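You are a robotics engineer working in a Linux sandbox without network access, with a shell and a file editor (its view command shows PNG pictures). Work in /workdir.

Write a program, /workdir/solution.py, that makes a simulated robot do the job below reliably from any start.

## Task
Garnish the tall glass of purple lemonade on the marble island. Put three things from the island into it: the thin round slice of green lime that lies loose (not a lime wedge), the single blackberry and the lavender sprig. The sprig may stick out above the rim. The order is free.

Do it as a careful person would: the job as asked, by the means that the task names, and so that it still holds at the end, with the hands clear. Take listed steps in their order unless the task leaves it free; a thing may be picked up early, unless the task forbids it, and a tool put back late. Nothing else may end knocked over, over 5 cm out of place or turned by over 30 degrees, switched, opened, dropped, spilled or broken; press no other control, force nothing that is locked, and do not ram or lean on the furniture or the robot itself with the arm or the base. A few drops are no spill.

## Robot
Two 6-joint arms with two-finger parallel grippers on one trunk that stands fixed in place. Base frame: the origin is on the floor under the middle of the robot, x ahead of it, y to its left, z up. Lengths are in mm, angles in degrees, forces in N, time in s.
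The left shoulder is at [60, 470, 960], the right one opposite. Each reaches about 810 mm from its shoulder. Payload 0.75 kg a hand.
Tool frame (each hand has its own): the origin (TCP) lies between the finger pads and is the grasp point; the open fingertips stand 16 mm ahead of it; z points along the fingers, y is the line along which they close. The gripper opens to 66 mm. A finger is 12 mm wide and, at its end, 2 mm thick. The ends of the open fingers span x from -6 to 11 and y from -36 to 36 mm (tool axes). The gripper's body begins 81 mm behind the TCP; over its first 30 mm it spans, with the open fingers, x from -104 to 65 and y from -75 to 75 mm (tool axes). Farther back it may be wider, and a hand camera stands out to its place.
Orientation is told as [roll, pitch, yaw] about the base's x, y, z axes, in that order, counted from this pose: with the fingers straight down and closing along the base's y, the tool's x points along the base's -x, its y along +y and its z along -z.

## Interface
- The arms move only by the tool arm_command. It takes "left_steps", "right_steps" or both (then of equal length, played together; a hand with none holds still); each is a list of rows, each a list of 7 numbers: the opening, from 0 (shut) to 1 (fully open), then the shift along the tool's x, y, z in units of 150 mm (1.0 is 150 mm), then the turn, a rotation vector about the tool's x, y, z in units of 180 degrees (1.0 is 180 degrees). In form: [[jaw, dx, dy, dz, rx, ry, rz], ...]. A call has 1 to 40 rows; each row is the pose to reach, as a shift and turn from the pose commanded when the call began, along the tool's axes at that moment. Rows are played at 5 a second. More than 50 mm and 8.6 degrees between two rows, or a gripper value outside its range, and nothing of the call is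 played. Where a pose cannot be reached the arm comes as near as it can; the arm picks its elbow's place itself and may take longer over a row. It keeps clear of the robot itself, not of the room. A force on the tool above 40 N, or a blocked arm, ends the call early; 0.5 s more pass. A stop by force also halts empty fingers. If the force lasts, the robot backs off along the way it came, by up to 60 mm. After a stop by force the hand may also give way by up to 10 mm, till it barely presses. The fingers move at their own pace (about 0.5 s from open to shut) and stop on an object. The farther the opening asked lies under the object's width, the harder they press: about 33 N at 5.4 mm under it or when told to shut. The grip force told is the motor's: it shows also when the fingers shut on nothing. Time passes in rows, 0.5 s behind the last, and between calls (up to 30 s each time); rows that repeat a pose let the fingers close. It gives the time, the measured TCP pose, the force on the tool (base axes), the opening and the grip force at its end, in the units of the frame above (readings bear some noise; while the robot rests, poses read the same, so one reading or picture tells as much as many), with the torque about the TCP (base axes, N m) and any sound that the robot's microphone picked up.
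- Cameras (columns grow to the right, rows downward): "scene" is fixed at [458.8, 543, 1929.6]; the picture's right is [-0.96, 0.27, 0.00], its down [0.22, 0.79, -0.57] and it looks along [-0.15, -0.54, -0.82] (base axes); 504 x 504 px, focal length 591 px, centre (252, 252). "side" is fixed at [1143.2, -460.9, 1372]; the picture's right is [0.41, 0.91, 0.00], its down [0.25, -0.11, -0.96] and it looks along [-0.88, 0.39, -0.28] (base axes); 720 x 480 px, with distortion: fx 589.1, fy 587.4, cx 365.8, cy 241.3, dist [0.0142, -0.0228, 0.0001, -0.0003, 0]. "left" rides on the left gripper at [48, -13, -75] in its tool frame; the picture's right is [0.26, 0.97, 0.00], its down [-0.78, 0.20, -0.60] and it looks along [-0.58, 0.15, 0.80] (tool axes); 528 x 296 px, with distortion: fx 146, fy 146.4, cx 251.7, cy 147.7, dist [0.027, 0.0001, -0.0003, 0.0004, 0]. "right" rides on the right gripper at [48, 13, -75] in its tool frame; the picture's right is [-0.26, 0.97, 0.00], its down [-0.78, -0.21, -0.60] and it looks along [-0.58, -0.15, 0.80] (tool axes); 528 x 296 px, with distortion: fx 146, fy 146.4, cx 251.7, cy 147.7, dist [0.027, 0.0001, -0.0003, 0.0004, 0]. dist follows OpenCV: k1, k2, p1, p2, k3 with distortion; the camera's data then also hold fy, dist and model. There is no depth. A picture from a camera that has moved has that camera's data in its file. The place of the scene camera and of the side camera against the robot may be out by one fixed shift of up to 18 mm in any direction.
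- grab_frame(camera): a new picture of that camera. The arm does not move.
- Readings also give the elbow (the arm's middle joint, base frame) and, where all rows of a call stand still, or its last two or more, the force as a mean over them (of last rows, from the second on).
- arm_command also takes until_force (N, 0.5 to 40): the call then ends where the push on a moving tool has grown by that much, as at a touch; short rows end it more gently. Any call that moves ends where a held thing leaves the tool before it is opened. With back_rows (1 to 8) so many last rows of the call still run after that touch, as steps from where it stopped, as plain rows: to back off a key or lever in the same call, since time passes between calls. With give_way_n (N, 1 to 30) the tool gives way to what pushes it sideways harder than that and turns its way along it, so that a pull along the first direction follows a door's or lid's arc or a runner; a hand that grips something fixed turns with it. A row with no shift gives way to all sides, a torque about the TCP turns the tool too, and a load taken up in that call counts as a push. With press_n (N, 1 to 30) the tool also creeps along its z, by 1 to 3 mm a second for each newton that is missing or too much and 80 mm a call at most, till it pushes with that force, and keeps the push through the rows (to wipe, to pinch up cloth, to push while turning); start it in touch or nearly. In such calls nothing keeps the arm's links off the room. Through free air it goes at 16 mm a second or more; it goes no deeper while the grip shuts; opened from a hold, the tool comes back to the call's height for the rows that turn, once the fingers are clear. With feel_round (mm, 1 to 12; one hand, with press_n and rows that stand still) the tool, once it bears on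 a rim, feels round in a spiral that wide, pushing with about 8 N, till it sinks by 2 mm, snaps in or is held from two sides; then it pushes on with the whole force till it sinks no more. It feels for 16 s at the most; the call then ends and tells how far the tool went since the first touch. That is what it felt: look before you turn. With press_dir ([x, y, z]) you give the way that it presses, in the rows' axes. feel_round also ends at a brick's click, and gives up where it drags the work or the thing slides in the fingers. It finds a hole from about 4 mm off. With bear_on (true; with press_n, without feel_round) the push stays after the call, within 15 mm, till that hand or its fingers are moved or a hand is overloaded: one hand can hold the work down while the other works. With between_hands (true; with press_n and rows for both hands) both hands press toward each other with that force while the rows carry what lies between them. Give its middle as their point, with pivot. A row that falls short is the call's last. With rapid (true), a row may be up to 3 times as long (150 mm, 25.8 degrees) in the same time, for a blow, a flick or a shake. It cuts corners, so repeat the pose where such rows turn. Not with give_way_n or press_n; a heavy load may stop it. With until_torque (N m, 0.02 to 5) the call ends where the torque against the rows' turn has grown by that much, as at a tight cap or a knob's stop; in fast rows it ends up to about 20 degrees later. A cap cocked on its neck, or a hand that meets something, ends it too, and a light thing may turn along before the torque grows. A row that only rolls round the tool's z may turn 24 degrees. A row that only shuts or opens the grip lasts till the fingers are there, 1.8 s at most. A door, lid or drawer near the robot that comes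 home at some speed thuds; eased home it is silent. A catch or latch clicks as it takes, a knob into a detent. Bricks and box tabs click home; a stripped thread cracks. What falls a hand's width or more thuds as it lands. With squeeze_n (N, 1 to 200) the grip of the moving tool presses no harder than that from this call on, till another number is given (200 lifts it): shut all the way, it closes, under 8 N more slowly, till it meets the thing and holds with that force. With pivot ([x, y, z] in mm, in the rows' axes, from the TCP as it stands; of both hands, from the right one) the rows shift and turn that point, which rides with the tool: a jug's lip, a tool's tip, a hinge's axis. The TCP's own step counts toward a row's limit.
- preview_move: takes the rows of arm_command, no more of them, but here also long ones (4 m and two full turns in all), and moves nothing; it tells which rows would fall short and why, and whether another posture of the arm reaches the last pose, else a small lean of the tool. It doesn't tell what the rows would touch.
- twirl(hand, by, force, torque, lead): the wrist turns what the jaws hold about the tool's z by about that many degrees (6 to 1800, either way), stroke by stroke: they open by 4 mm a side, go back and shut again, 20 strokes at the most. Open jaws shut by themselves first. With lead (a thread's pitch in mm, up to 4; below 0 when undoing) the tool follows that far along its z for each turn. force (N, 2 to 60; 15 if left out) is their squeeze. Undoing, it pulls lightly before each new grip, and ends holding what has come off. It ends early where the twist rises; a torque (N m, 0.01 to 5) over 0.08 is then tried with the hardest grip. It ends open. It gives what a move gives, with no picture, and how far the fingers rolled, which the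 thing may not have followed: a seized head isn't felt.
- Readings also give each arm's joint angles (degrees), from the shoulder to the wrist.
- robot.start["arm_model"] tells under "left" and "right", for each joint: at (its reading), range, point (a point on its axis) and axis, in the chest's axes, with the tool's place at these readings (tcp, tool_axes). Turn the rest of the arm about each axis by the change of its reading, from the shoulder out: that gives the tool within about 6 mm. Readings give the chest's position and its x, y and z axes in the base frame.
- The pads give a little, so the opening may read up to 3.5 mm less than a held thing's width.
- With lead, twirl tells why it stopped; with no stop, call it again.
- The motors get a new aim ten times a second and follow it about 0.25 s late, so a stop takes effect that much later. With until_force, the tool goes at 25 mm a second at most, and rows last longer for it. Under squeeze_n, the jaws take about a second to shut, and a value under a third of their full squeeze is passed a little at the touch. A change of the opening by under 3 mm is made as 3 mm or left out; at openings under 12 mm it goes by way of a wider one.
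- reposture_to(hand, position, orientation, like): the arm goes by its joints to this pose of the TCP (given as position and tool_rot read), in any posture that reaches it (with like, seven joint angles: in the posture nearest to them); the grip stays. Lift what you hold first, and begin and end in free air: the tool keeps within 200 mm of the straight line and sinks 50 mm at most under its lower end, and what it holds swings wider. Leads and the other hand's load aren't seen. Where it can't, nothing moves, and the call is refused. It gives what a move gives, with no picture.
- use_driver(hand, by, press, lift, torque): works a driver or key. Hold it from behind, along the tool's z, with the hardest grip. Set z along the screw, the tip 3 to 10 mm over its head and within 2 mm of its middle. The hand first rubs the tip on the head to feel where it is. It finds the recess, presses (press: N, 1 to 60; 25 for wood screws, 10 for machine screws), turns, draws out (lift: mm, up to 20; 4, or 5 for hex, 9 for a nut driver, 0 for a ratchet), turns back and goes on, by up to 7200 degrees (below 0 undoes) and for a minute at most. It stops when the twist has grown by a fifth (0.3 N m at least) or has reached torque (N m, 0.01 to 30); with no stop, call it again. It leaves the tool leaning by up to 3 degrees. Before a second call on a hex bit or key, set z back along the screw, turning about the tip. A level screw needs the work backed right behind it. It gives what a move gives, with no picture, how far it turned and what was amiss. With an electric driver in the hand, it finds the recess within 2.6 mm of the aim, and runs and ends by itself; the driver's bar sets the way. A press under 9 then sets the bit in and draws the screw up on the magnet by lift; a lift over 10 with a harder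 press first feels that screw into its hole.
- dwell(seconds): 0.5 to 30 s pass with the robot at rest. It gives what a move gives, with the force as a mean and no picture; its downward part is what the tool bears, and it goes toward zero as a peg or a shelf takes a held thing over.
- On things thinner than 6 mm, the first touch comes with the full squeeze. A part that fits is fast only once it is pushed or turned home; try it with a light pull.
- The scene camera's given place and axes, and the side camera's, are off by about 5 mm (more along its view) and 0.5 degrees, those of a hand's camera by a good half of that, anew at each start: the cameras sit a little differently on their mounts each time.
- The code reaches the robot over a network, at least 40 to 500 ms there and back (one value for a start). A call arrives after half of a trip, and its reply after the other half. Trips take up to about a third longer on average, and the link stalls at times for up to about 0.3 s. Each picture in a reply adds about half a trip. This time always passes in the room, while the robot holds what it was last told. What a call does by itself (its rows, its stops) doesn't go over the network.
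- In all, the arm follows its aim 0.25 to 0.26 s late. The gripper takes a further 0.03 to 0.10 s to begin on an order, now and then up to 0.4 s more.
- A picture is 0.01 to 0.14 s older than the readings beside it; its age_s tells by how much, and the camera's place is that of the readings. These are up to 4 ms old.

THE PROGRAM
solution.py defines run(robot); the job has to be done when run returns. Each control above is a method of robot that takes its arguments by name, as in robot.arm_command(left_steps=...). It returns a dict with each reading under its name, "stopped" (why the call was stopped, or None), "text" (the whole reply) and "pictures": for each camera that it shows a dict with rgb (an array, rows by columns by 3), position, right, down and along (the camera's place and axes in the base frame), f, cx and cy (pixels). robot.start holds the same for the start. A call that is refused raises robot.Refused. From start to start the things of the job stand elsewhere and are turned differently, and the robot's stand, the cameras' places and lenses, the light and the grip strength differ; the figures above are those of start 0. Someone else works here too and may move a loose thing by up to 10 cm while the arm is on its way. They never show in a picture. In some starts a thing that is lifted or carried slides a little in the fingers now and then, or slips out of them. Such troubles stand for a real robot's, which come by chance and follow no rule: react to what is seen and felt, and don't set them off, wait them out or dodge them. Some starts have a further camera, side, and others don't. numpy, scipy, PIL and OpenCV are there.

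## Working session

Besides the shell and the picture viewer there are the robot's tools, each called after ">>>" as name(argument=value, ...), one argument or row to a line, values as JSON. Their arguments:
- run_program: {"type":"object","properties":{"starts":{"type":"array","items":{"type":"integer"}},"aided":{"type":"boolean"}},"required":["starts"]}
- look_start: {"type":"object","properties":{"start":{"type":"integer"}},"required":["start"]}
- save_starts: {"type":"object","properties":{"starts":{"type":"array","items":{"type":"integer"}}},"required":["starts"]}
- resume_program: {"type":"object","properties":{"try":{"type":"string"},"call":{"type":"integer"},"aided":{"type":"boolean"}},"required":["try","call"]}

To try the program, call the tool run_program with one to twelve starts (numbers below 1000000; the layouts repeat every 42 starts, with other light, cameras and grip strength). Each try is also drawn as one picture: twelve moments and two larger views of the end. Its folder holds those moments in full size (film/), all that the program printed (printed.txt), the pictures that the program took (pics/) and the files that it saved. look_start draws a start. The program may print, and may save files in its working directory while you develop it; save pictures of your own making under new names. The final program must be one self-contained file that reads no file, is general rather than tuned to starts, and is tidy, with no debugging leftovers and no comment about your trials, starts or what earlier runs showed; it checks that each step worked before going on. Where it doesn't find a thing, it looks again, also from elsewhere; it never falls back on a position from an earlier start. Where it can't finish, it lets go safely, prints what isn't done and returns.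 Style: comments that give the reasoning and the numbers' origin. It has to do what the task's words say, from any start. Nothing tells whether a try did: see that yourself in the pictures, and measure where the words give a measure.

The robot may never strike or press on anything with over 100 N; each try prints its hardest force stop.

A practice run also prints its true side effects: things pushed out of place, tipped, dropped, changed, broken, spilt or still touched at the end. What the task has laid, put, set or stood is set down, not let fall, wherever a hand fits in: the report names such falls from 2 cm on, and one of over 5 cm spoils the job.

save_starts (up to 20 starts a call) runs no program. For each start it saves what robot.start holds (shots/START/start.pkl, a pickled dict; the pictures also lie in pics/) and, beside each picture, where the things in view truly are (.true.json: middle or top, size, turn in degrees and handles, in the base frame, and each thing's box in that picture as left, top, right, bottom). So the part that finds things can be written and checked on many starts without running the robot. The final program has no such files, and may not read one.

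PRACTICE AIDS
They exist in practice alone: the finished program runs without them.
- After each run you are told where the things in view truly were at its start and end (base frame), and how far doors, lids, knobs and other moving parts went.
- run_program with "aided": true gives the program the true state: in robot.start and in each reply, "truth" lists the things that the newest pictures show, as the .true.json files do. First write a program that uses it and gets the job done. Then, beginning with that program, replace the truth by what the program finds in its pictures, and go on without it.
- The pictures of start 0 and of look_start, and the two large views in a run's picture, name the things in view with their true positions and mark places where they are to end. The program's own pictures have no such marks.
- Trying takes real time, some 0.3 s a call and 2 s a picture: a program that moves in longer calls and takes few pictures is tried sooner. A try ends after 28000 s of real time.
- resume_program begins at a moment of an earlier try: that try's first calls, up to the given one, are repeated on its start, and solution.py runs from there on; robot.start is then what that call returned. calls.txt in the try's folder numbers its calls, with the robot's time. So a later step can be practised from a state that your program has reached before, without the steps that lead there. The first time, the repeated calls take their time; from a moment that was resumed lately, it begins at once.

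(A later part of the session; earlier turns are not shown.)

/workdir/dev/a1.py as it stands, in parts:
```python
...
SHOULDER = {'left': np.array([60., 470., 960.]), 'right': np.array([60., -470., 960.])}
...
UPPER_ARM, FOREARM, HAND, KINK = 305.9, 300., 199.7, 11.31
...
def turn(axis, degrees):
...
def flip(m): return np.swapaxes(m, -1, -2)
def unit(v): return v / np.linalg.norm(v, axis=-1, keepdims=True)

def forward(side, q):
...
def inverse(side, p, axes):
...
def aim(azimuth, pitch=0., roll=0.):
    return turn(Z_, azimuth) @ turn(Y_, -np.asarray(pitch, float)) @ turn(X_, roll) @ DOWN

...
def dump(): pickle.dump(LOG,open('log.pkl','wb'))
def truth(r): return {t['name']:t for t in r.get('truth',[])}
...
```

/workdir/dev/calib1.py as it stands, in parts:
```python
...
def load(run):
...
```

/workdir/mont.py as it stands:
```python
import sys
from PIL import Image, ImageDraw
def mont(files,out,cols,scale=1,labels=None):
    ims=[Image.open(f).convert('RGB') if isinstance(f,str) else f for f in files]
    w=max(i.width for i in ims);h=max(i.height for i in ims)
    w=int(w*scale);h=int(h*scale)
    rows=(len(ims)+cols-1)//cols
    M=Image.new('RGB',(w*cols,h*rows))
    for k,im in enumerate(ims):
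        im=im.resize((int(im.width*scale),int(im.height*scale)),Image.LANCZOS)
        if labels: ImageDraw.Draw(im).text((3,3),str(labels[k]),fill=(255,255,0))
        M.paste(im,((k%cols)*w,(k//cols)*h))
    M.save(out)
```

```bash
cd /workdir/dev; cat > v1.py <<'E'
from geo import *
ims=[];lab=[]
for s,ks in((0,(1,2,11,13,16)),(22,(2,5,7,10,13)),(34,(1,3,8,9,15))):
    L=pickle.load(open(f'../runs/009_start{s}/log.pkl','rb'))
    for k in ks:
        e=L[k];ims.append(Image.fromarray(e['r']['pictures'][e['arm']]['rgb'][:190]));lab.append(f'{s} {k}')
mont(ims,'../m1.png',3,1,lab)
E
python v1.py
```

```text
(no output)
```

View /workdir/m1.png

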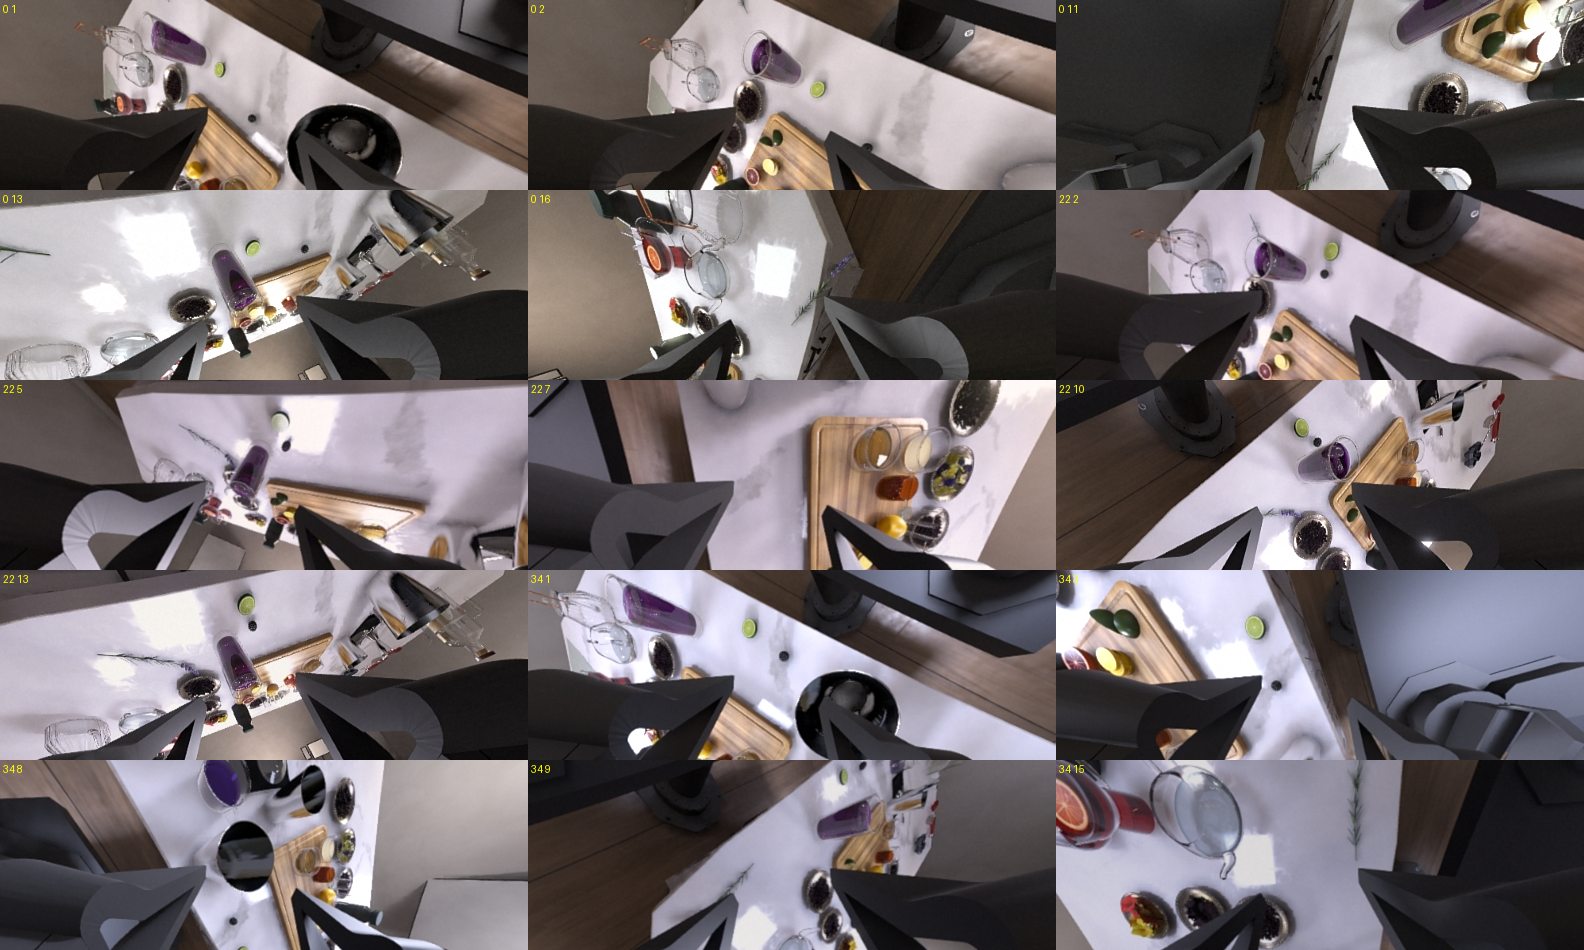

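```bash
cd /workdir/dev; cat > a2.py <<'E'
from scipy import ndimage
from scipy.optimize import least_squares
TABLE, RIM, SURFACE, BOTTOM = 915., 1073., 1053., 930.
HEIGHT = {'berry': 926., 'lime': 919., 'sprig': 924., 'glass': 1020.}
CELL = 1.5
GRID = np.stack(np.meshgrid(np.arange(180, 760, CELL), np.arange(-660, 660, CELL), 922., indexing='ij'), -1)[:, :, 0].astype(np.float32)
FINGER = np.array([(-3, 0, 17), (10, 0, 17), (10, 3, 17), (24, 26, -30), (27, 27, -47), (-28, 0, -80), (20, 44, -78)], float)

def sag(q):
    upper, fore, wrist = np.radians(q[..., 1] + KINK), np.radians(q[..., 1] + q[..., 2]), np.radians(q[..., 4])
    hand = np.sin(fore) * np.cos(wrist) + np.cos(fore) * np.sin(wrist) * np.cos(np.radians(q[..., 3]))
    return np.sin(upper), np.sin(fore), hand

class View:
    def __init__(self, picture, arm):
        self.arm, self.read = arm, arm.read
        self.origin = np.array(picture['position'], float)
        u, _, v = np.linalg.svd(np.array([picture['right'], picture['down'], picture['along']], float).T)
        self.frame = u @ v
        self.focal = np.array([picture['f'], picture.get('fy', picture['f'])])
        self.centre = np.array([picture['cx'], picture['cy']])
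        self.dist = np.array(picture.get('dist', np.zeros(5)), float)
        self.rgb = picture['rgb']
        self.place, self.axes = arm.cameras([self])
        self.place, self.axes = self.place[0], self.axes[0]
        p, axes, _ = forward(arm.side, arm.read)
        hidden = np.zeros(self.rgb.shape[:2], np.uint8)
        for s in (-1, 1):
            corners = ((FINGER + [0, arm.width / 2, 0]) * [1, s, 1] @ axes.T + p - self.origin) @ self.frame
            uv = corners[:, :2] / np.maximum(corners[:, 2:], 3) * self.focal + self.centre
            cv2.fillConvexPoly(hidden, cv2.convexHull(uv.astype(np.int32)), 1)
        self.free = 1 - cv2.dilate(hidden, np.ones((7, 7), np.uint8))
        self.white = self.marble()

    def pixels(self, points):
        local = (points - self.place.astype(points.dtype)) @ self.axes.astype(points.dtype)
        n = local[..., :2] / np.maximum(local[..., 2:], 1e-3)
        n = np.clip(n, -4, 4)
        r2 = (n * n).sum(-1, keepdims=True)
        return (n * (1 + float(self.dist[0]) * r2 + float(self.dist[1]) * r2 * r2) * self.focal + self.centre).astype(np.float32)

    def sample(self, image, points):
        return cv2.remap(image, self.pixels(points), None, cv2.INTER_LINEAR)

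    def marble(self):
        cells = GRID[65:300:6, 100:-100:6]
        rgb = self.sample(self.rgb, cells)[self.sample(self.free, cells) > 0].astype(np.float32)
        rgb = rgb[(rgb.min(1) > .65 * rgb.max(1)) & (rgb.mean(1) > 60) & (rgb.max(1) < 252)]
        if len(rgb) < 30:
            return np.full(3, 170, np.float32)
        return np.median(rgb[rgb.mean(1) >= np.percentile(rgb.mean(1), 40)], 0)

    def colour(self):
        return cv2.GaussianBlur(self.rgb / self.white, (0, 0), .6)

    def ray(self, point):
        return unit(point - self.place) @ self.axes


def tints(colour):
    r, g, b = np.moveaxis(colour, -1, 0)
    light = (r + g + b) / 3
    scale = light + .15
    purple = (np.minimum(r, b) - g) / scale
    blue = (b - np.maximum(r, g)) / scale
    green = (g - b - 3 * np.maximum(r - g, 0)) / scale
    grey = (colour.max(-1) - colour.min(-1)) / scale < .2
    return light, purple, blue, green, grey & (light > .4)


def blobs(evidence, floor, least, most):
    """Patches of a map, each cut at half of its own strength."""
    labels, _ = ndimage.label(evidence > floor)
    for k, box in enumerate(ndimage.find_objects(labels), 1):
        patch = labels[box] == k
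        if patch.sum() < least:
            continue
        strength = np.percentile(evidence[box][patch], 85)
        patch = ndimage.binary_fill_holes(patch & (evidence[box] > strength / 2))
        if least <= patch.sum() <= most:
            yield np.argwhere(patch) + [box[0].start, box[1].start], strength


class Sighting:
    def __init__(self, view, kind, point, quality, **more):
        self.view, self.kind, self.ray, self.quality = view, kind, view.ray(point), quality
        self.__dict__.update(more)


def find_small(view):
    colour = view.sample(view.colour(), GRID)
    light, purple, blue, green, marble = tints(colour)
    sight = GRID - view.place.astype(np.float32)
    far = np.linalg.norm(sight, axis=-1)
    seen = (view.sample(view.free, GRID) > 0) & (far < 600) & (-sight[..., 2] > .4 * far)
    around = cv2.morphologyEx(light * seen, cv2.MORPH_CLOSE, np.ones((41, 41), np.uint8))
    dark = (1 - light / np.maximum(around, .3)) * seen
    found = []
    for kind, evidence, floor in (('berry', dark, .3), ('lime', green * seen, .08)):
        for cells, strength in blobs(evidence, floor, 80, 1100):
            middle = cells.mean(0)
            i, j = np.round(middle).astype(int)
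            steep = -sight[i, j, 2] / far[i, j]
            along = unit(sight[i, j, :2])
            radii = (11 / steep, 11) if kind == 'berry' else (20 + 4 * np.sqrt(1 - steep ** 2) / steep, 20)
            shape = np.array([along, [-along[1], along[0]]]).T * CELL / radii
            box = np.s_[max(i - 40, 0):i + 41, max(j - 40, 0):j + 41]
            out = np.linalg.norm((np.moveaxis(np.mgrid[box][:, :seen[box].shape[0], :seen[box].shape[1]], 0, -1) - middle) @ shape, axis=-1)
            if not seen[box][out < 1.15].all():
                continue
            shared = (np.linalg.norm((cells - middle) @ shape, axis=1) < 1).sum()
            match = shared / (len(cells) + (out < 1).sum() - shared)
            ring = (out > 1.4) & (out < 2) & seen[box]
            quality = match * marble[box][ring].mean() if ring.any() else 0
            if quality > .3:
                found.append(Sighting(view, kind, GRID[0, 0] + [*middle * CELL, 0], quality, strength=strength, match=match))
    violet = cv2.GaussianBlur(np.minimum(blue, .3) * (blue > purple) * seen, (0, 0), 1.5)
    for cells, strength in blobs(violet, .04, 100, 1200):
        middle = cells.mean(0)
        _, spread, lines = np.linalg.svd(cells - middle, full_matrices=False)
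        length, breadth = spread * CELL * np.sqrt(12 / len(cells))
        whole = all(seen[tuple(np.clip(cells + d, 0, np.array(seen.shape) - 1).T)].all() for d in ((3, 0), (-3, 0), (0, 3), (0, -3)))
        quality = np.exp(-(np.log(length / 52) / .5) ** 2 - (np.log(breadth / 14) / .8) ** 2) * min(strength / .1, 1)
        if whole and quality > .2:
            centre = GRID[0, 0] + [*middle * CELL, 0]
            half = np.r_[lines[0], 0] * length / 2
            found.append(Sighting(view, 'sprig', centre, quality, strength=strength, match=(length,breadth), ends=view.ray(np.array([centre - half, centre + half]))))
    return found


def find_glass(view):
    light, purple, blue, _, _ = tints(view.colour())
    v, u = np.mgrid[:light.shape[0], :light.shape[1]]
    n = (np.dstack([u, v]) - view.centre) / view.focal
    flat = n
    for _ in range(6):
        r2 = (flat * flat).sum(-1, keepdims=True)
        flat = n / (1 + view.dist[0] * r2 + view.dist[1] * r2 * r2)
    rays = unit(np.dstack([flat, np.ones(u.shape)])) @ view.axes.T
    usable = (view.free > 0) & (rays[..., 2] < -.1)
    slope = rays[..., :2] / np.minimum(rays[..., 2:], -.1)
    evidence = np.clip(purple * (purple > blue), 0, .16) * usable
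    found = []
    for cells, strength in blobs(cv2.GaussianBlur(evidence, (0, 0), 1), .05, 150, 40000):
        guess = view.place[:2] + slope[tuple(cells.T)].mean(0) * (1000 - view.place[2])
        if not (250 < guess[0] < 750 and abs(guess[1]) < 500):
            continue
        near = np.zeros(u.shape, np.uint8)
        near[tuple(cells.T)] = 1
        near = (cv2.dilate(near, np.ones((25, 25), np.uint8)) > 0) & usable
        every = max(near.sum() // 4000, 1)
        m, seen = slope[near][::every], np.clip(evidence[near][::every] / strength * 1.25, 0, 1)
        blur = np.linalg.norm(np.r_[guess, 1000] - view.place) / view.focal[0] * .7

        def misfit(xy):
            d = xy - view.place[:2]
            z = np.clip(view.place[2] + m @ d / ((m * m).sum(1) + 1e-9), BOTTOM, SURFACE)
            gap = np.linalg.norm(m * (z - view.place[2])[:, None] - d, axis=1) - np.interp(z, (BOTTOM, SURFACE), (25, 32))
            return .5 - .5 * np.tanh(gap / blur / 2) - seen
        fit = least_squares(misfit, guess, x_scale=10, max_nfev=25)
        model = fit.fun + seen
        quality = np.minimum(model, seen).sum() / np.maximum(model, seen).sum()
        ring = np.array([[32 * np.cos(a), 32 * np.sin(a), 0] for a in np.arange(8) * np.pi / 4])
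        whole = (view.sample(view.free, np.array([ring + [*fit.x, z] for z in (BOTTOM, 990, SURFACE)])) > 0).mean()
        if quality > .4 and whole > .6:
            found.append(Sighting(view, 'glass', np.r_[fit.x, HEIGHT['glass']], quality, strength=strength, match=whole))
    return found
E
cat > t1.py <<'E'
import sys,glob
exec(open('a1.py').read());exec(open('a2.py').read())
np.set_printoptions(precision=2,suppress=True,linewidth=200)
NAME={'berry':'blackberry','lime':'lime slice','sprig':'lavender sprig','glass':'tall cocktail glass'}
class FArm:
    def __init__(s,side): s.side=side;s.x=np.zeros(17)
    def cameras(s,views,x=None):
        x=s.x if x is None else x
        q=np.array([v.read for v in views]);a,b,c=sag(q);dq=np.zeros(q.shape)+x[:6]
        dq[:,1]+=x[12]*a+x[13]*b;dq[:,2]+=x[14]*b+x[15]*c;dq[:,4]+=x[16]*np.sin(np.radians(q[:,1]+q[:,2]+q[:,4]))
        p0,R0,_=forward(s.side,q);p,R,_=forward(s.side,q+dq)
        C=R@flip(R0);o=np.array([v.origin for v in views]);F=np.array([v.frame for v in views])
        return p+(C@(o-p0)[...,None])[...,0]+R@x[6:9],C@F@Rotation.from_rotvec(x[9:12],degrees=True).as_matrix()
def tpos(T,k):
    t=T[NAME[k]];X=np.array(t['centre'],float)
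    if k=='sprig': return X+turn(2,t['yaw'])@[70,1,-2]
    return np.r_[X[:2],HEIGHT[k]]
def load(run,cal=None):
    L=pickle.load(open(run+'/log.pkl','rb'));T=truth(L[0]['r']);A={s:FArm(s) for s in('left','right')};V=[];S=[]
    for e in L[1:]:
        a=A[e['arm']];a.read=e['q'];a.width=e['w']
        if cal is not None:a.x=cal[e['arm']]
        v=View(e['r']['pictures'][e['arm']],a);v.n=len(V);V.append(v);S+=find_small(v)+find_glass(v)
    return T,A,V,S
def ground(s,z):
    d=s.view.axes@s.ray;return s.view.place+d*(z-s.view.place[2])/d[2]
def truefit(T,A,S,sagw=.3):
    G=[s for s in S if np.degrees(np.arccos(unit(tpos(T,s.kind)-s.view.place)@s.view.axes@s.ray))<9 and s.quality>.5]
    SG={'berry':.15,'lime':.15,'sprig':.3,'glass':.4}
    def res(x,w=True):
        out=np.zeros((len(G),3))
        for i,side in enumerate(A):
            I=[k for k,s in enumerate(G) if s.view.arm.side==side];c,R=A[side].cameras([G[k].view for k in I],x[17*i:17*i+17])
            X=np.array([tpos(T,G[k].kind)+(x[34:37] if G[k].kind=='sprig' else 0) for k in I])
            out[I]=np.degrees((unit(X-c)[:,None]@R)[:,0]-[G[k].ray for k in I])
        return out/np.array([SG[s.kind] for s in G])[:,None] if w else out
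    pr=np.r_[np.tile([2,2,2,4,2,2,2.5,2.5,2.5,.3,.3,.3]+[sagw]*5,2),15,15,25]
    f=least_squares(lambda x:np.r_[res(x).ravel(),x/pr],np.zeros(37),loss='soft_l1',f_scale=1.5)
    return f.x,G,res(f.x,False)
if __name__=='__main__':
    cal={}
    for run in sorted(glob.glob('../runs/009*')):
        t=time.time();T,A,V,S=load(run);t=time.time()-t;x,G,r=truefit(T,A,S,1)
        cal[run]={'left':x[:17],'right':x[17:34],'head':x[34:]}
        print(run[-7:],round(t,1),{k:(sum(s.kind==k for s in G),sum(s.kind==k for s in S),float(np.sqrt(np.mean(r[[s.kind==k for s in G]]**2)*1.5).round(2))) for k in NAME},x[34:]);print('  ',x[:17]);print('  ',x[17:34])
    pickle.dump(cal,open('cal9.pkl','wb'))
E
python t1.py 2>&1 | tail -50
```

```text
numpy/_core/fromnumeric.py:3860: RuntimeWarning: Mean of empty slice.
  return _methods._mean(a, axis=axis, dtype=dtype,
numpy/_core/_methods.py:144: RuntimeWarning: invalid value encountered in scalar divide
  ret = ret.dtype.type(ret / rcount)
_start0 2.2 {'berry': (8, 40, 0.07), 'lime': (10, 10, 0.05), 'sprig': (0, 3, nan), 'glass': (12, 14, 1.14)} [0. 0. 0.]
   [-0.78 -0.51  0.35  2.06 -0.47  1.13  1.06 -0.84 -0.12 -0.09 -0.09 -0.09  0.54  0.09  0.07  0.77 -0.26]
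   [-0.68 -0.21  0.25  1.95  0.19  0.44  0.04  0.02 -1.66 -0.1   0.11  0.1   0.08 -0.04  0.09 -0.06 -0.34]
start10 2.0 {'berry': (5, 26, 0.2), 'lime': (7, 7, 0.11), 'sprig': (5, 5, 0.29), 'glass': (11, 12, 1.91)} [  5.29 -21.34 -10.05]
   [ 0.45  0.34 -0.05 -1.81 -0.14  3.92  2.73  2.06 -2.03  0.11 -0.02 -0.12 -0.23 -0.13  0.14  0.23  0.18]
   [-0.78  0.25  0.17 -2.11  2.37 -2.43  0.88 -0.09 -1.22  0.2  -0.16 -0.17  0.45 -0.04 -0.05 -0.23  0.14]
start11 2.2 {'berry': (10, 47, 0.15), 'lime': (9, 9, 0.18), 'sprig': (6, 12, 0.13), 'glass': (11, 13, 1.07)} [-1.29  4.55  3.25]
   [-1.28  0.07 -0.69  2.83  1.36 -1.3  -1.31  3.2   0.93  0.02  0.07  0.05  0.52  0.21  0.12  0.34 -0.14]
   [-0.58 -0.17  0.05  1.6  -0.74 -4.07 -0.61 -1.37 -6.64 -0.35  0.01 -0.04  0.35 -0.12  0.09  0.38 -0.24]
start13 2.1 {'berry': (7, 38, 0.16), 'lime': (7, 7, 0.11), 'sprig': (5, 5, 0.16), 'glass': (11, 12, 0.25)} [-1.33 -4.12  0.98]
   [ 0.46  0.06  0.31 -1.48 -0.66  3.07 -0.15  1.94  4.58  0.16  0.1  -0.01  0.02 -0.12 -0.02 -0.33  0.02]
   [-1.26 -0.21  0.4   2.19  0.63 -1.87 -1.07 -2.84 -0.59 -0.11  0.03  0.01  0.42 -0.11  0.07  0.11 -0.19]
start18 2.1 {'berry': (9, 41, 0.12), 'lime': (4, 4, 0.11), 'sprig': (12, 12, 0.14), 'glass': (15, 16, 0.29)} [6.01 3.13 1.55]
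   [-1.21  0.2  -0.65  2.58  1.97  0.19 -0.12  1.51  6.9   0.   -0.04 -0.06  0.03  0.07 -0.35  0.36 -0.28]
   [-0.34  0.3   0.32 -0.3   0.07 -1.12 -1.48 -1.23  0.39 -0.48 -0.05 -0.06 -0.51 -0.08 -0.02 -0.75 -0.51]
start22 2.1 {'berry': (12, 44, 0.08), 'lime': (9, 12, 0.08), 'sprig': (5, 8, 0.1), 'glass': (11, 13, 0.21)} [7.47 1.13 2.65]
   [ 0.14  0.03 -1.01 -2.25  1.59  1.15  0.75  1.36 -3.14  0.04  0.15  0.05 -0.27  0.27  0.31  0.64 -0.35]
   [ 0.44 -0.02  0.2  -2.89  1.08  3.11 -0.26  0.89 -2.27  0.02 -0.04  0.02 -0.26 -0.11 -0.11  0.23  0.01]
_start3 2.1 {'berry': (9, 46, 0.1), 'lime': (10, 10, 0.11), 'sprig': (6, 7, 0.08), 'glass': (15, 15, 0.37)} [-3.54 -4.58  2.05]
   [ 0.27 -0.02  0.4   0.41 -1.37  0.    1.57  0.98 -2.96 -0.2   0.15  0.09  0.91  0.14 -0.3  -0.    0.16]
   [-0.64  0.01 -0.15  0.63  1.51  1.89 -1.5   3.18 -0.94 -0.01  0.24  0.17  0.11  0.04 -0.02  0.14 -0.3 ]
start31 2.1 {'berry': (7, 34, 0.09), 'lime': (6, 6, 0.07), 'sprig': (10, 11, 0.1), 'glass': (15, 16, 0.28)} [0.14 2.87 2.26]
   [-0.1   0.42 -1.04 -0.22  0.79  2.72 -4.35 -0.4   3.35  0.05  0.12  0.04 -0.31  0.16  0.22  0.04  0.12]
   [ 0.11 -0.15  0.42 -2.25  1.2  -1.9   0.26  0.53 -0.16 -0.03 -0.05 -0.09 -0.1  -0.17  0.04 -0.06 -0.82]
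start34 2.3 {'berry': (6, 44, 0.12), 'lime': (7, 10, 0.12), 'sprig': (3, 11, 0.06), 'glass': (13, 18, 0.44)} [-7.75 -2.6   7.3 ]
   [ 2.15  0.4  -1.08 -6.7   1.71 -0.17  2.66  1.79 -0.64 -0.06 -0.01 -0.04  0.13 -0.01 -0.18  0.63 -0.44]
   [-1.14 -0.4   0.44  3.07  0.27 -2.15  0.7   0.01  0.25  0.11  0.06 -0.    0.08 -0.2   0.08 -0.37 -0.11]
start38 2.1 {'berry': (7, 45, 0.16), 'lime': (5, 5, 0.17), 'sprig': (13, 13, 0.15), 'glass': (13, 14, 0.3)} [ 1.38  1.84 -0.65]
   [-0.63  0.41 -0.47  1.12  1.15 -1.59 -0.02  4.73 -1.11 -0.05 -0.11 -0.09  0.16  0.11 -0.18  0.2  -0.06]
   [-0.59  0.42 -1.05 -1.64  2.96 -2.14 -2.02  1.07 -0.31 -0.24  0.06 -0.03 -0.58  0.09 -0.11  1.43 -0.27]
_start5 2.3 {'berry': (8, 40, 0.06), 'lime': (5, 5, 0.06), 'sprig': (3, 5, 0.15), 'glass': (16, 21, 1.11)} [ 0.14 -3.57 -2.32]
   [ 0.54 -0.02  0.07 -1.14 -1.13  1.02  1.42 -0.14 -1.15 -0.22 -0.04 -0.06  0.39  0.26 -0.01  0.18 -0.12]
   [ 0.66  0.42 -0.58 -1.87  0.11 -2.79 -0.27 -0.55 -1.85 -0.28 -0.02 -0.06 -0.26  0.23  0.04 -0.09 -0.49]
_start7 2.1 {'berry': (7, 39, 0.12), 'lime': (9, 9, 0.08), 'sprig': (7, 9, 0.17), 'glass': (11, 14, 0.26)} [ 4.67 -3.17  5.47]
   [ 0.36  0.01  0.13 -0.24 -0.72 -1.47  4.84 -0.92 -1.92 -0.02 -0.07 -0.02  0.07 -0.06 -0.08  0.35 -0.29]
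   [ 0.34  0.39 -0.63 -0.6   0.   -6.77  0.91  1.31 -0.85  0.02  0.05 -0.05 -0.04  0.08 -0.03 -0.17  0.11]
```

```bash
cd /workdir/dev; cat > t2.py <<'E'
from t1 import *
from geo import mont,Image
cal=pickle.load(open('cal9.pkl','rb'));ims=[];lab=[];Q={(k,g):[] for k in NAME for g in(0,1)};F=[];M=[]
for run in cal:
    T,A,V,S=load(run,cal[run]);nm=run.split('start')[1]
    for s in S:
        X=tpos(T,s.kind);e=np.linalg.norm(np.cross(X-s.view.place,s.view.axes@s.ray));good=e<(28 if s.kind=='sprig' else 9);s.good=good
        Q[s.kind,good].append(s.quality)
        if not good: F.append((s.kind,s.quality,nm,s.view,ground(s,HEIGHT[s.kind]),s.strength))
    for v in V:
        for k in NAME:
            X=tpos(T,k);d=X-v.place
            if v.sample(cv2.erode(v.free,np.ones((15,15),np.uint8),borderValue=0),X[None,None])[0,0] and np.linalg.norm(d)<450 and not any(s.view is v and s.kind==k and s.good and s.quality>.5 for s in S): M.append((k,0,nm,v,X,0))
for k in Q: print(k,len(Q[k]),np.percentile(Q[k],[0,5,25,50,75,95,100]) if Q[k] else '')
def crop(k,q,nm,v,X,st):
    u=v.pixels(X).astype(int);r=40 if k!='glass' else 60
    return Image.fromarray(v.rgb).crop((u[0]-r,u[1]-r,u[0]+r,u[1]+r)).resize((130,130),Image.BICUBIC),f'{k[:2]} {nm}/{v.n} {q:.2f} {st:.2f}'
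C=[]
for k in NAME: C+=[crop(*f) for f in sorted([f for f in F if f[0]==k],key=lambda f:-f[1])[:12]]
C+=[(Image.new('RGB',(130,130)),'')]*(-len(C)%12)
print({k:sum(m[0]==k for m in M) for k in NAME})
for k in NAME: C+=[crop(*f) for f in M if f[0]==k][:24 if k=='sprig' else 12]
mont([c[0] for c in C],'../m1.png',12,1,[c[1] for c in C])
E
python t2.py 2>&1 | tail -50
```

```text
('berry', 0) 395 [0.3  0.31 0.35 0.4  0.49 0.61 0.71]
('berry', 1) 95 [0.65 0.69 0.8  0.87 0.91 0.95 0.97]
('lime', 0) 5 [0.37 0.37 0.4  0.44 0.45 0.63 0.68]
('lime', 1) 94 [0.42 0.7  0.77 0.79 0.82 0.86 0.88]
('sprig', 0) 19 [0.21 0.21 0.27 0.34 0.45 0.74 0.82]
('sprig', 1) 82 [0.27 0.53 0.77 0.87 0.93 0.98 1.  ]
('glass', 0) 31 [0.41 0.41 0.44 0.48 0.52 0.65 0.67]
('glass', 1) 149 [0.58 0.64 0.72 0.79 0.83 0.86 0.91]
{'berry': 0, 'lime': 11, 'sprig': 8, 'glass': 5}
```

View /workdir/m1.png

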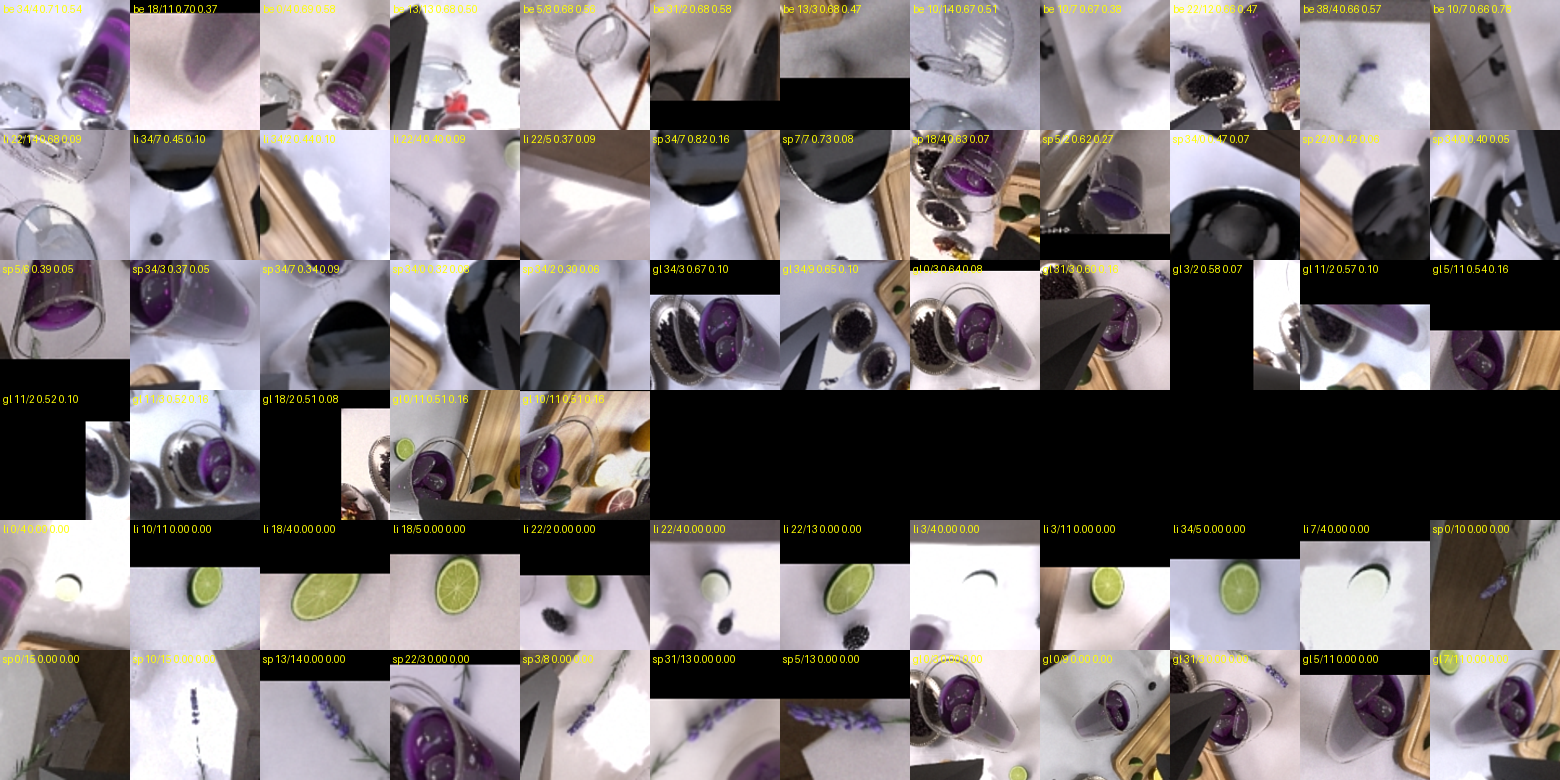

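```bash
cd /workdir/dev; cat > t3.py <<'E'
from t1 import *
cal=pickle.load(open('cal9.pkl','rb'));D={k:[] for k in NAME}
for run in cal:
    T,A,V,S=load(run,cal[run]);nm=run.split('start')[1]
    for s in S:
        X=tpos(T,s.kind);d=X-s.view.place;e=np.linalg.norm(np.cross(d,s.view.axes@s.ray))
        D[s.kind].append([e,s.quality,s.strength,np.degrees(np.arcsin(-unit(d)[2])),np.linalg.norm(d),*np.ravel(s.match)])
        if nm=='0' and s.kind=='sprig':print(s.view.n,ground(s,900),s.quality,s.match)
for k,lim in(('berry',9),('lime',9),('sprig',40)):
    a=np.array(D[k])
    for g in(a[:,0]<lim,a[:,0]>=lim): print(k,g.sum(),'strength',np.percentile(a[g,2],[0,5,25,50,75,95,100]),[np.percentile(a[g,c],[0,5,50,95,100]) for c in range(5,a.shape[1])])
a=np.array(D['glass']);a=a[a[:,0]<40]
for lo,hi in((0,25),(25,35),(35,45),(45,52),(52,60),(60,90)):
    g=(a[:,3]>=lo)&(a[:,3]<hi);print(lo,hi,g.sum(),'err',np.percentile(a[g,0],[50,80,100]),'q',np.percentile(a[g,1],[0,20,50,100]))
for lo,hi in((0,.6),(.6,.65),(.65,.7),(.7,.8),(.8,1)):
    g=(a[:,1]>=lo)&(a[:,1]<hi);print(lo,hi,g.sum(),'err',np.percentile(a[g,0],[50,80,100]))
E
python t3.py 2>&1 | tail -50
```

```text
8 [ 327.58 -452.18  900.  ] 0.5401237915590811 (np.float64(41.54390889678162), np.float64(8.365243364784828))
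10 [ 325.26 -453.43  900.  ] 0.2690869148113055 (np.float64(31.880721316935944), np.float64(8.690307774460525))
15 [ 326.12 -451.38  900.  ] 0.4248514985484916 (np.float64(37.303112693864335), np.float64(8.363646828964765))
berry 95 strength [0.69 0.74 0.78 0.8  0.82 0.85 0.89] [array([0.65, 0.69, 0.87, 0.95, 0.97])]
berry 395 strength [0.32 0.36 0.41 0.47 0.55 0.74 0.89] [array([0.3 , 0.32, 0.46, 0.68, 0.78])]
lime 94 strength [0.14 0.29 0.44 0.49 0.51 0.53 0.54] [array([0.6 , 0.72, 0.8 , 0.86, 0.88])]
lime 5 strength [0.09 0.09 0.09 0.09 0.1  0.1  0.1 ] [array([0.48, 0.48, 0.6 , 0.67, 0.68])]
sprig 82 strength [0.08 0.11 0.13 0.16 0.17 0.2  0.22] [array([31.11, 37.42, 53.45, 67.72, 72.61]), array([ 8.36,  9.  , 13.07, 17.52, 25.84])]
sprig 19 strength [0.04 0.04 0.05 0.06 0.08 0.17 0.27] [array([32.88, 36.23, 50.31, 79.52, 90.52]), array([ 6.96,  8.28, 13.21, 28.35, 29.05])]
0 25 17 err [1.51 3.86 8.  ] q [0.79 0.82 0.83 0.86]
25 35 62 err [2.04 2.77 5.99] q [0.67 0.76 0.82 0.91]
35 45 37 err [ 2.31  3.44 31.92] q [0.5  0.7  0.77 0.85]
45 52 22 err [1.82 2.75 3.13] q [0.58 0.66 0.71 0.83]
52 60 11 err [ 2.13 25.91 37.45] q [0.44 0.63 0.65 0.69]
60 90 5 err [ 1.55  6.58 26.31] q [0.6  0.63 0.65 0.83]
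0 0.6 4 err [29.11 34.13 37.45]
0.6 0.65 9 err [ 1.66  2.25 25.91]
0.65 0.7 19 err [ 1.9   2.69 31.02]
0.7 0.8 58 err [1.98 2.92 5.99]
0.8 1 64 err [2.   2.94 8.  ]
```

```bash
cd /workdir/dev; cat > t4.py <<'E'
from t1 import *
cal={};O=[];B=[]
for run in sorted(glob.glob('../runs/009*')):
    T,A,V,S=load(run)
    S=[s for s in S if (s.kind!='glass' or s.quality>.68) and (s.kind!='berry' or s.strength>.65)]
    x,G,r=truefit(T,A,S,.01)
    cal[run]={'left':x[:17],'right':x[17:34],'head':x[34:]};O+=[x[:12],x[17:29]]
    for s in G:
        if s.kind!='sprig':
            c,R=s.view.arm.cameras([s.view],cal[run][s.view.arm.side]);d=R[0]@s.ray;X=tpos(T,s.kind);t=((X-c[0])[:2]@d[:2])/(d[:2]@d[:2]);B.append((list(NAME).index(s.kind),(c[0]+t*d)[2]-X[2],np.degrees(np.arcsin(-d[2]))))
pickle.dump(cal,open('cal9.pkl','wb'));O=np.array(O);print(O.mean(0),O.std(0))
for p,t in(((300,470,1158),0),((420,250,930),15),((520,150,930),20),((446,28,1085),35),((380,300,1050),0),((430,30,1200),90)):
    p=np.array(p,float);d=p-SHOULDER['left'];q=inverse('left',p,aim(np.degrees(np.arctan2(d[1],d[0])),t));e=forward('left',q+O[:,:6])[0]-p;print(p,e.mean(0),e.std(0))
B=np.array(B)
for k in(0,1,3):
    for lo,hi in((0,30),(30,42),(42,60)):
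        g=(B[:,0]==k)&(B[:,2]>lo)&(B[:,2]<hi)
        if g.any():print(k,lo,g.sum(),np.median(B[g,1]).round(1),B[g,1].std().round(1),end=' | ')
    print()
E
python t4.py 2>&1 | tail -50
```

```text
[-0.15  0.09 -0.13 -0.32  0.52 -0.45  0.19  0.66 -0.51 -0.06  0.04 -0.  ] [0.8  0.29 0.4  2.25 1.03 2.45 1.92 1.6  2.84 0.18 0.11 0.09]
[ 300.  470. 1158.] [-1.23  1.65  0.45] [3.67 4.82 1.48]
[420. 250. 930.] [ 0.2   2.19 -0.24] [1.67 4.41 1.6 ]
[520. 150. 930.] [ 0.47  2.6  -0.52] [1.08 5.04 2.04]
[ 446.   28. 1085.] [ 1.25  2.42 -0.85] [1.66 4.83 2.51]
[ 380.  300. 1050.] [-0.02  2.33  0.31] [2.48 5.05 1.56]
[ 430.   30. 1200.] [1.24 0.55 2.  ] [7.21 6.2  4.81]
0 30 17 -0.5 0.9 | 0 42 49 -1.3 1.5 | 
1 30 18 0.9 1.2 | 1 42 48 1.0 1.1 | 
3 0 46 -1.0 2.3 | 3 30 57 0.2 2.8 | 3 42 22 -0.3 2.4 | 
```

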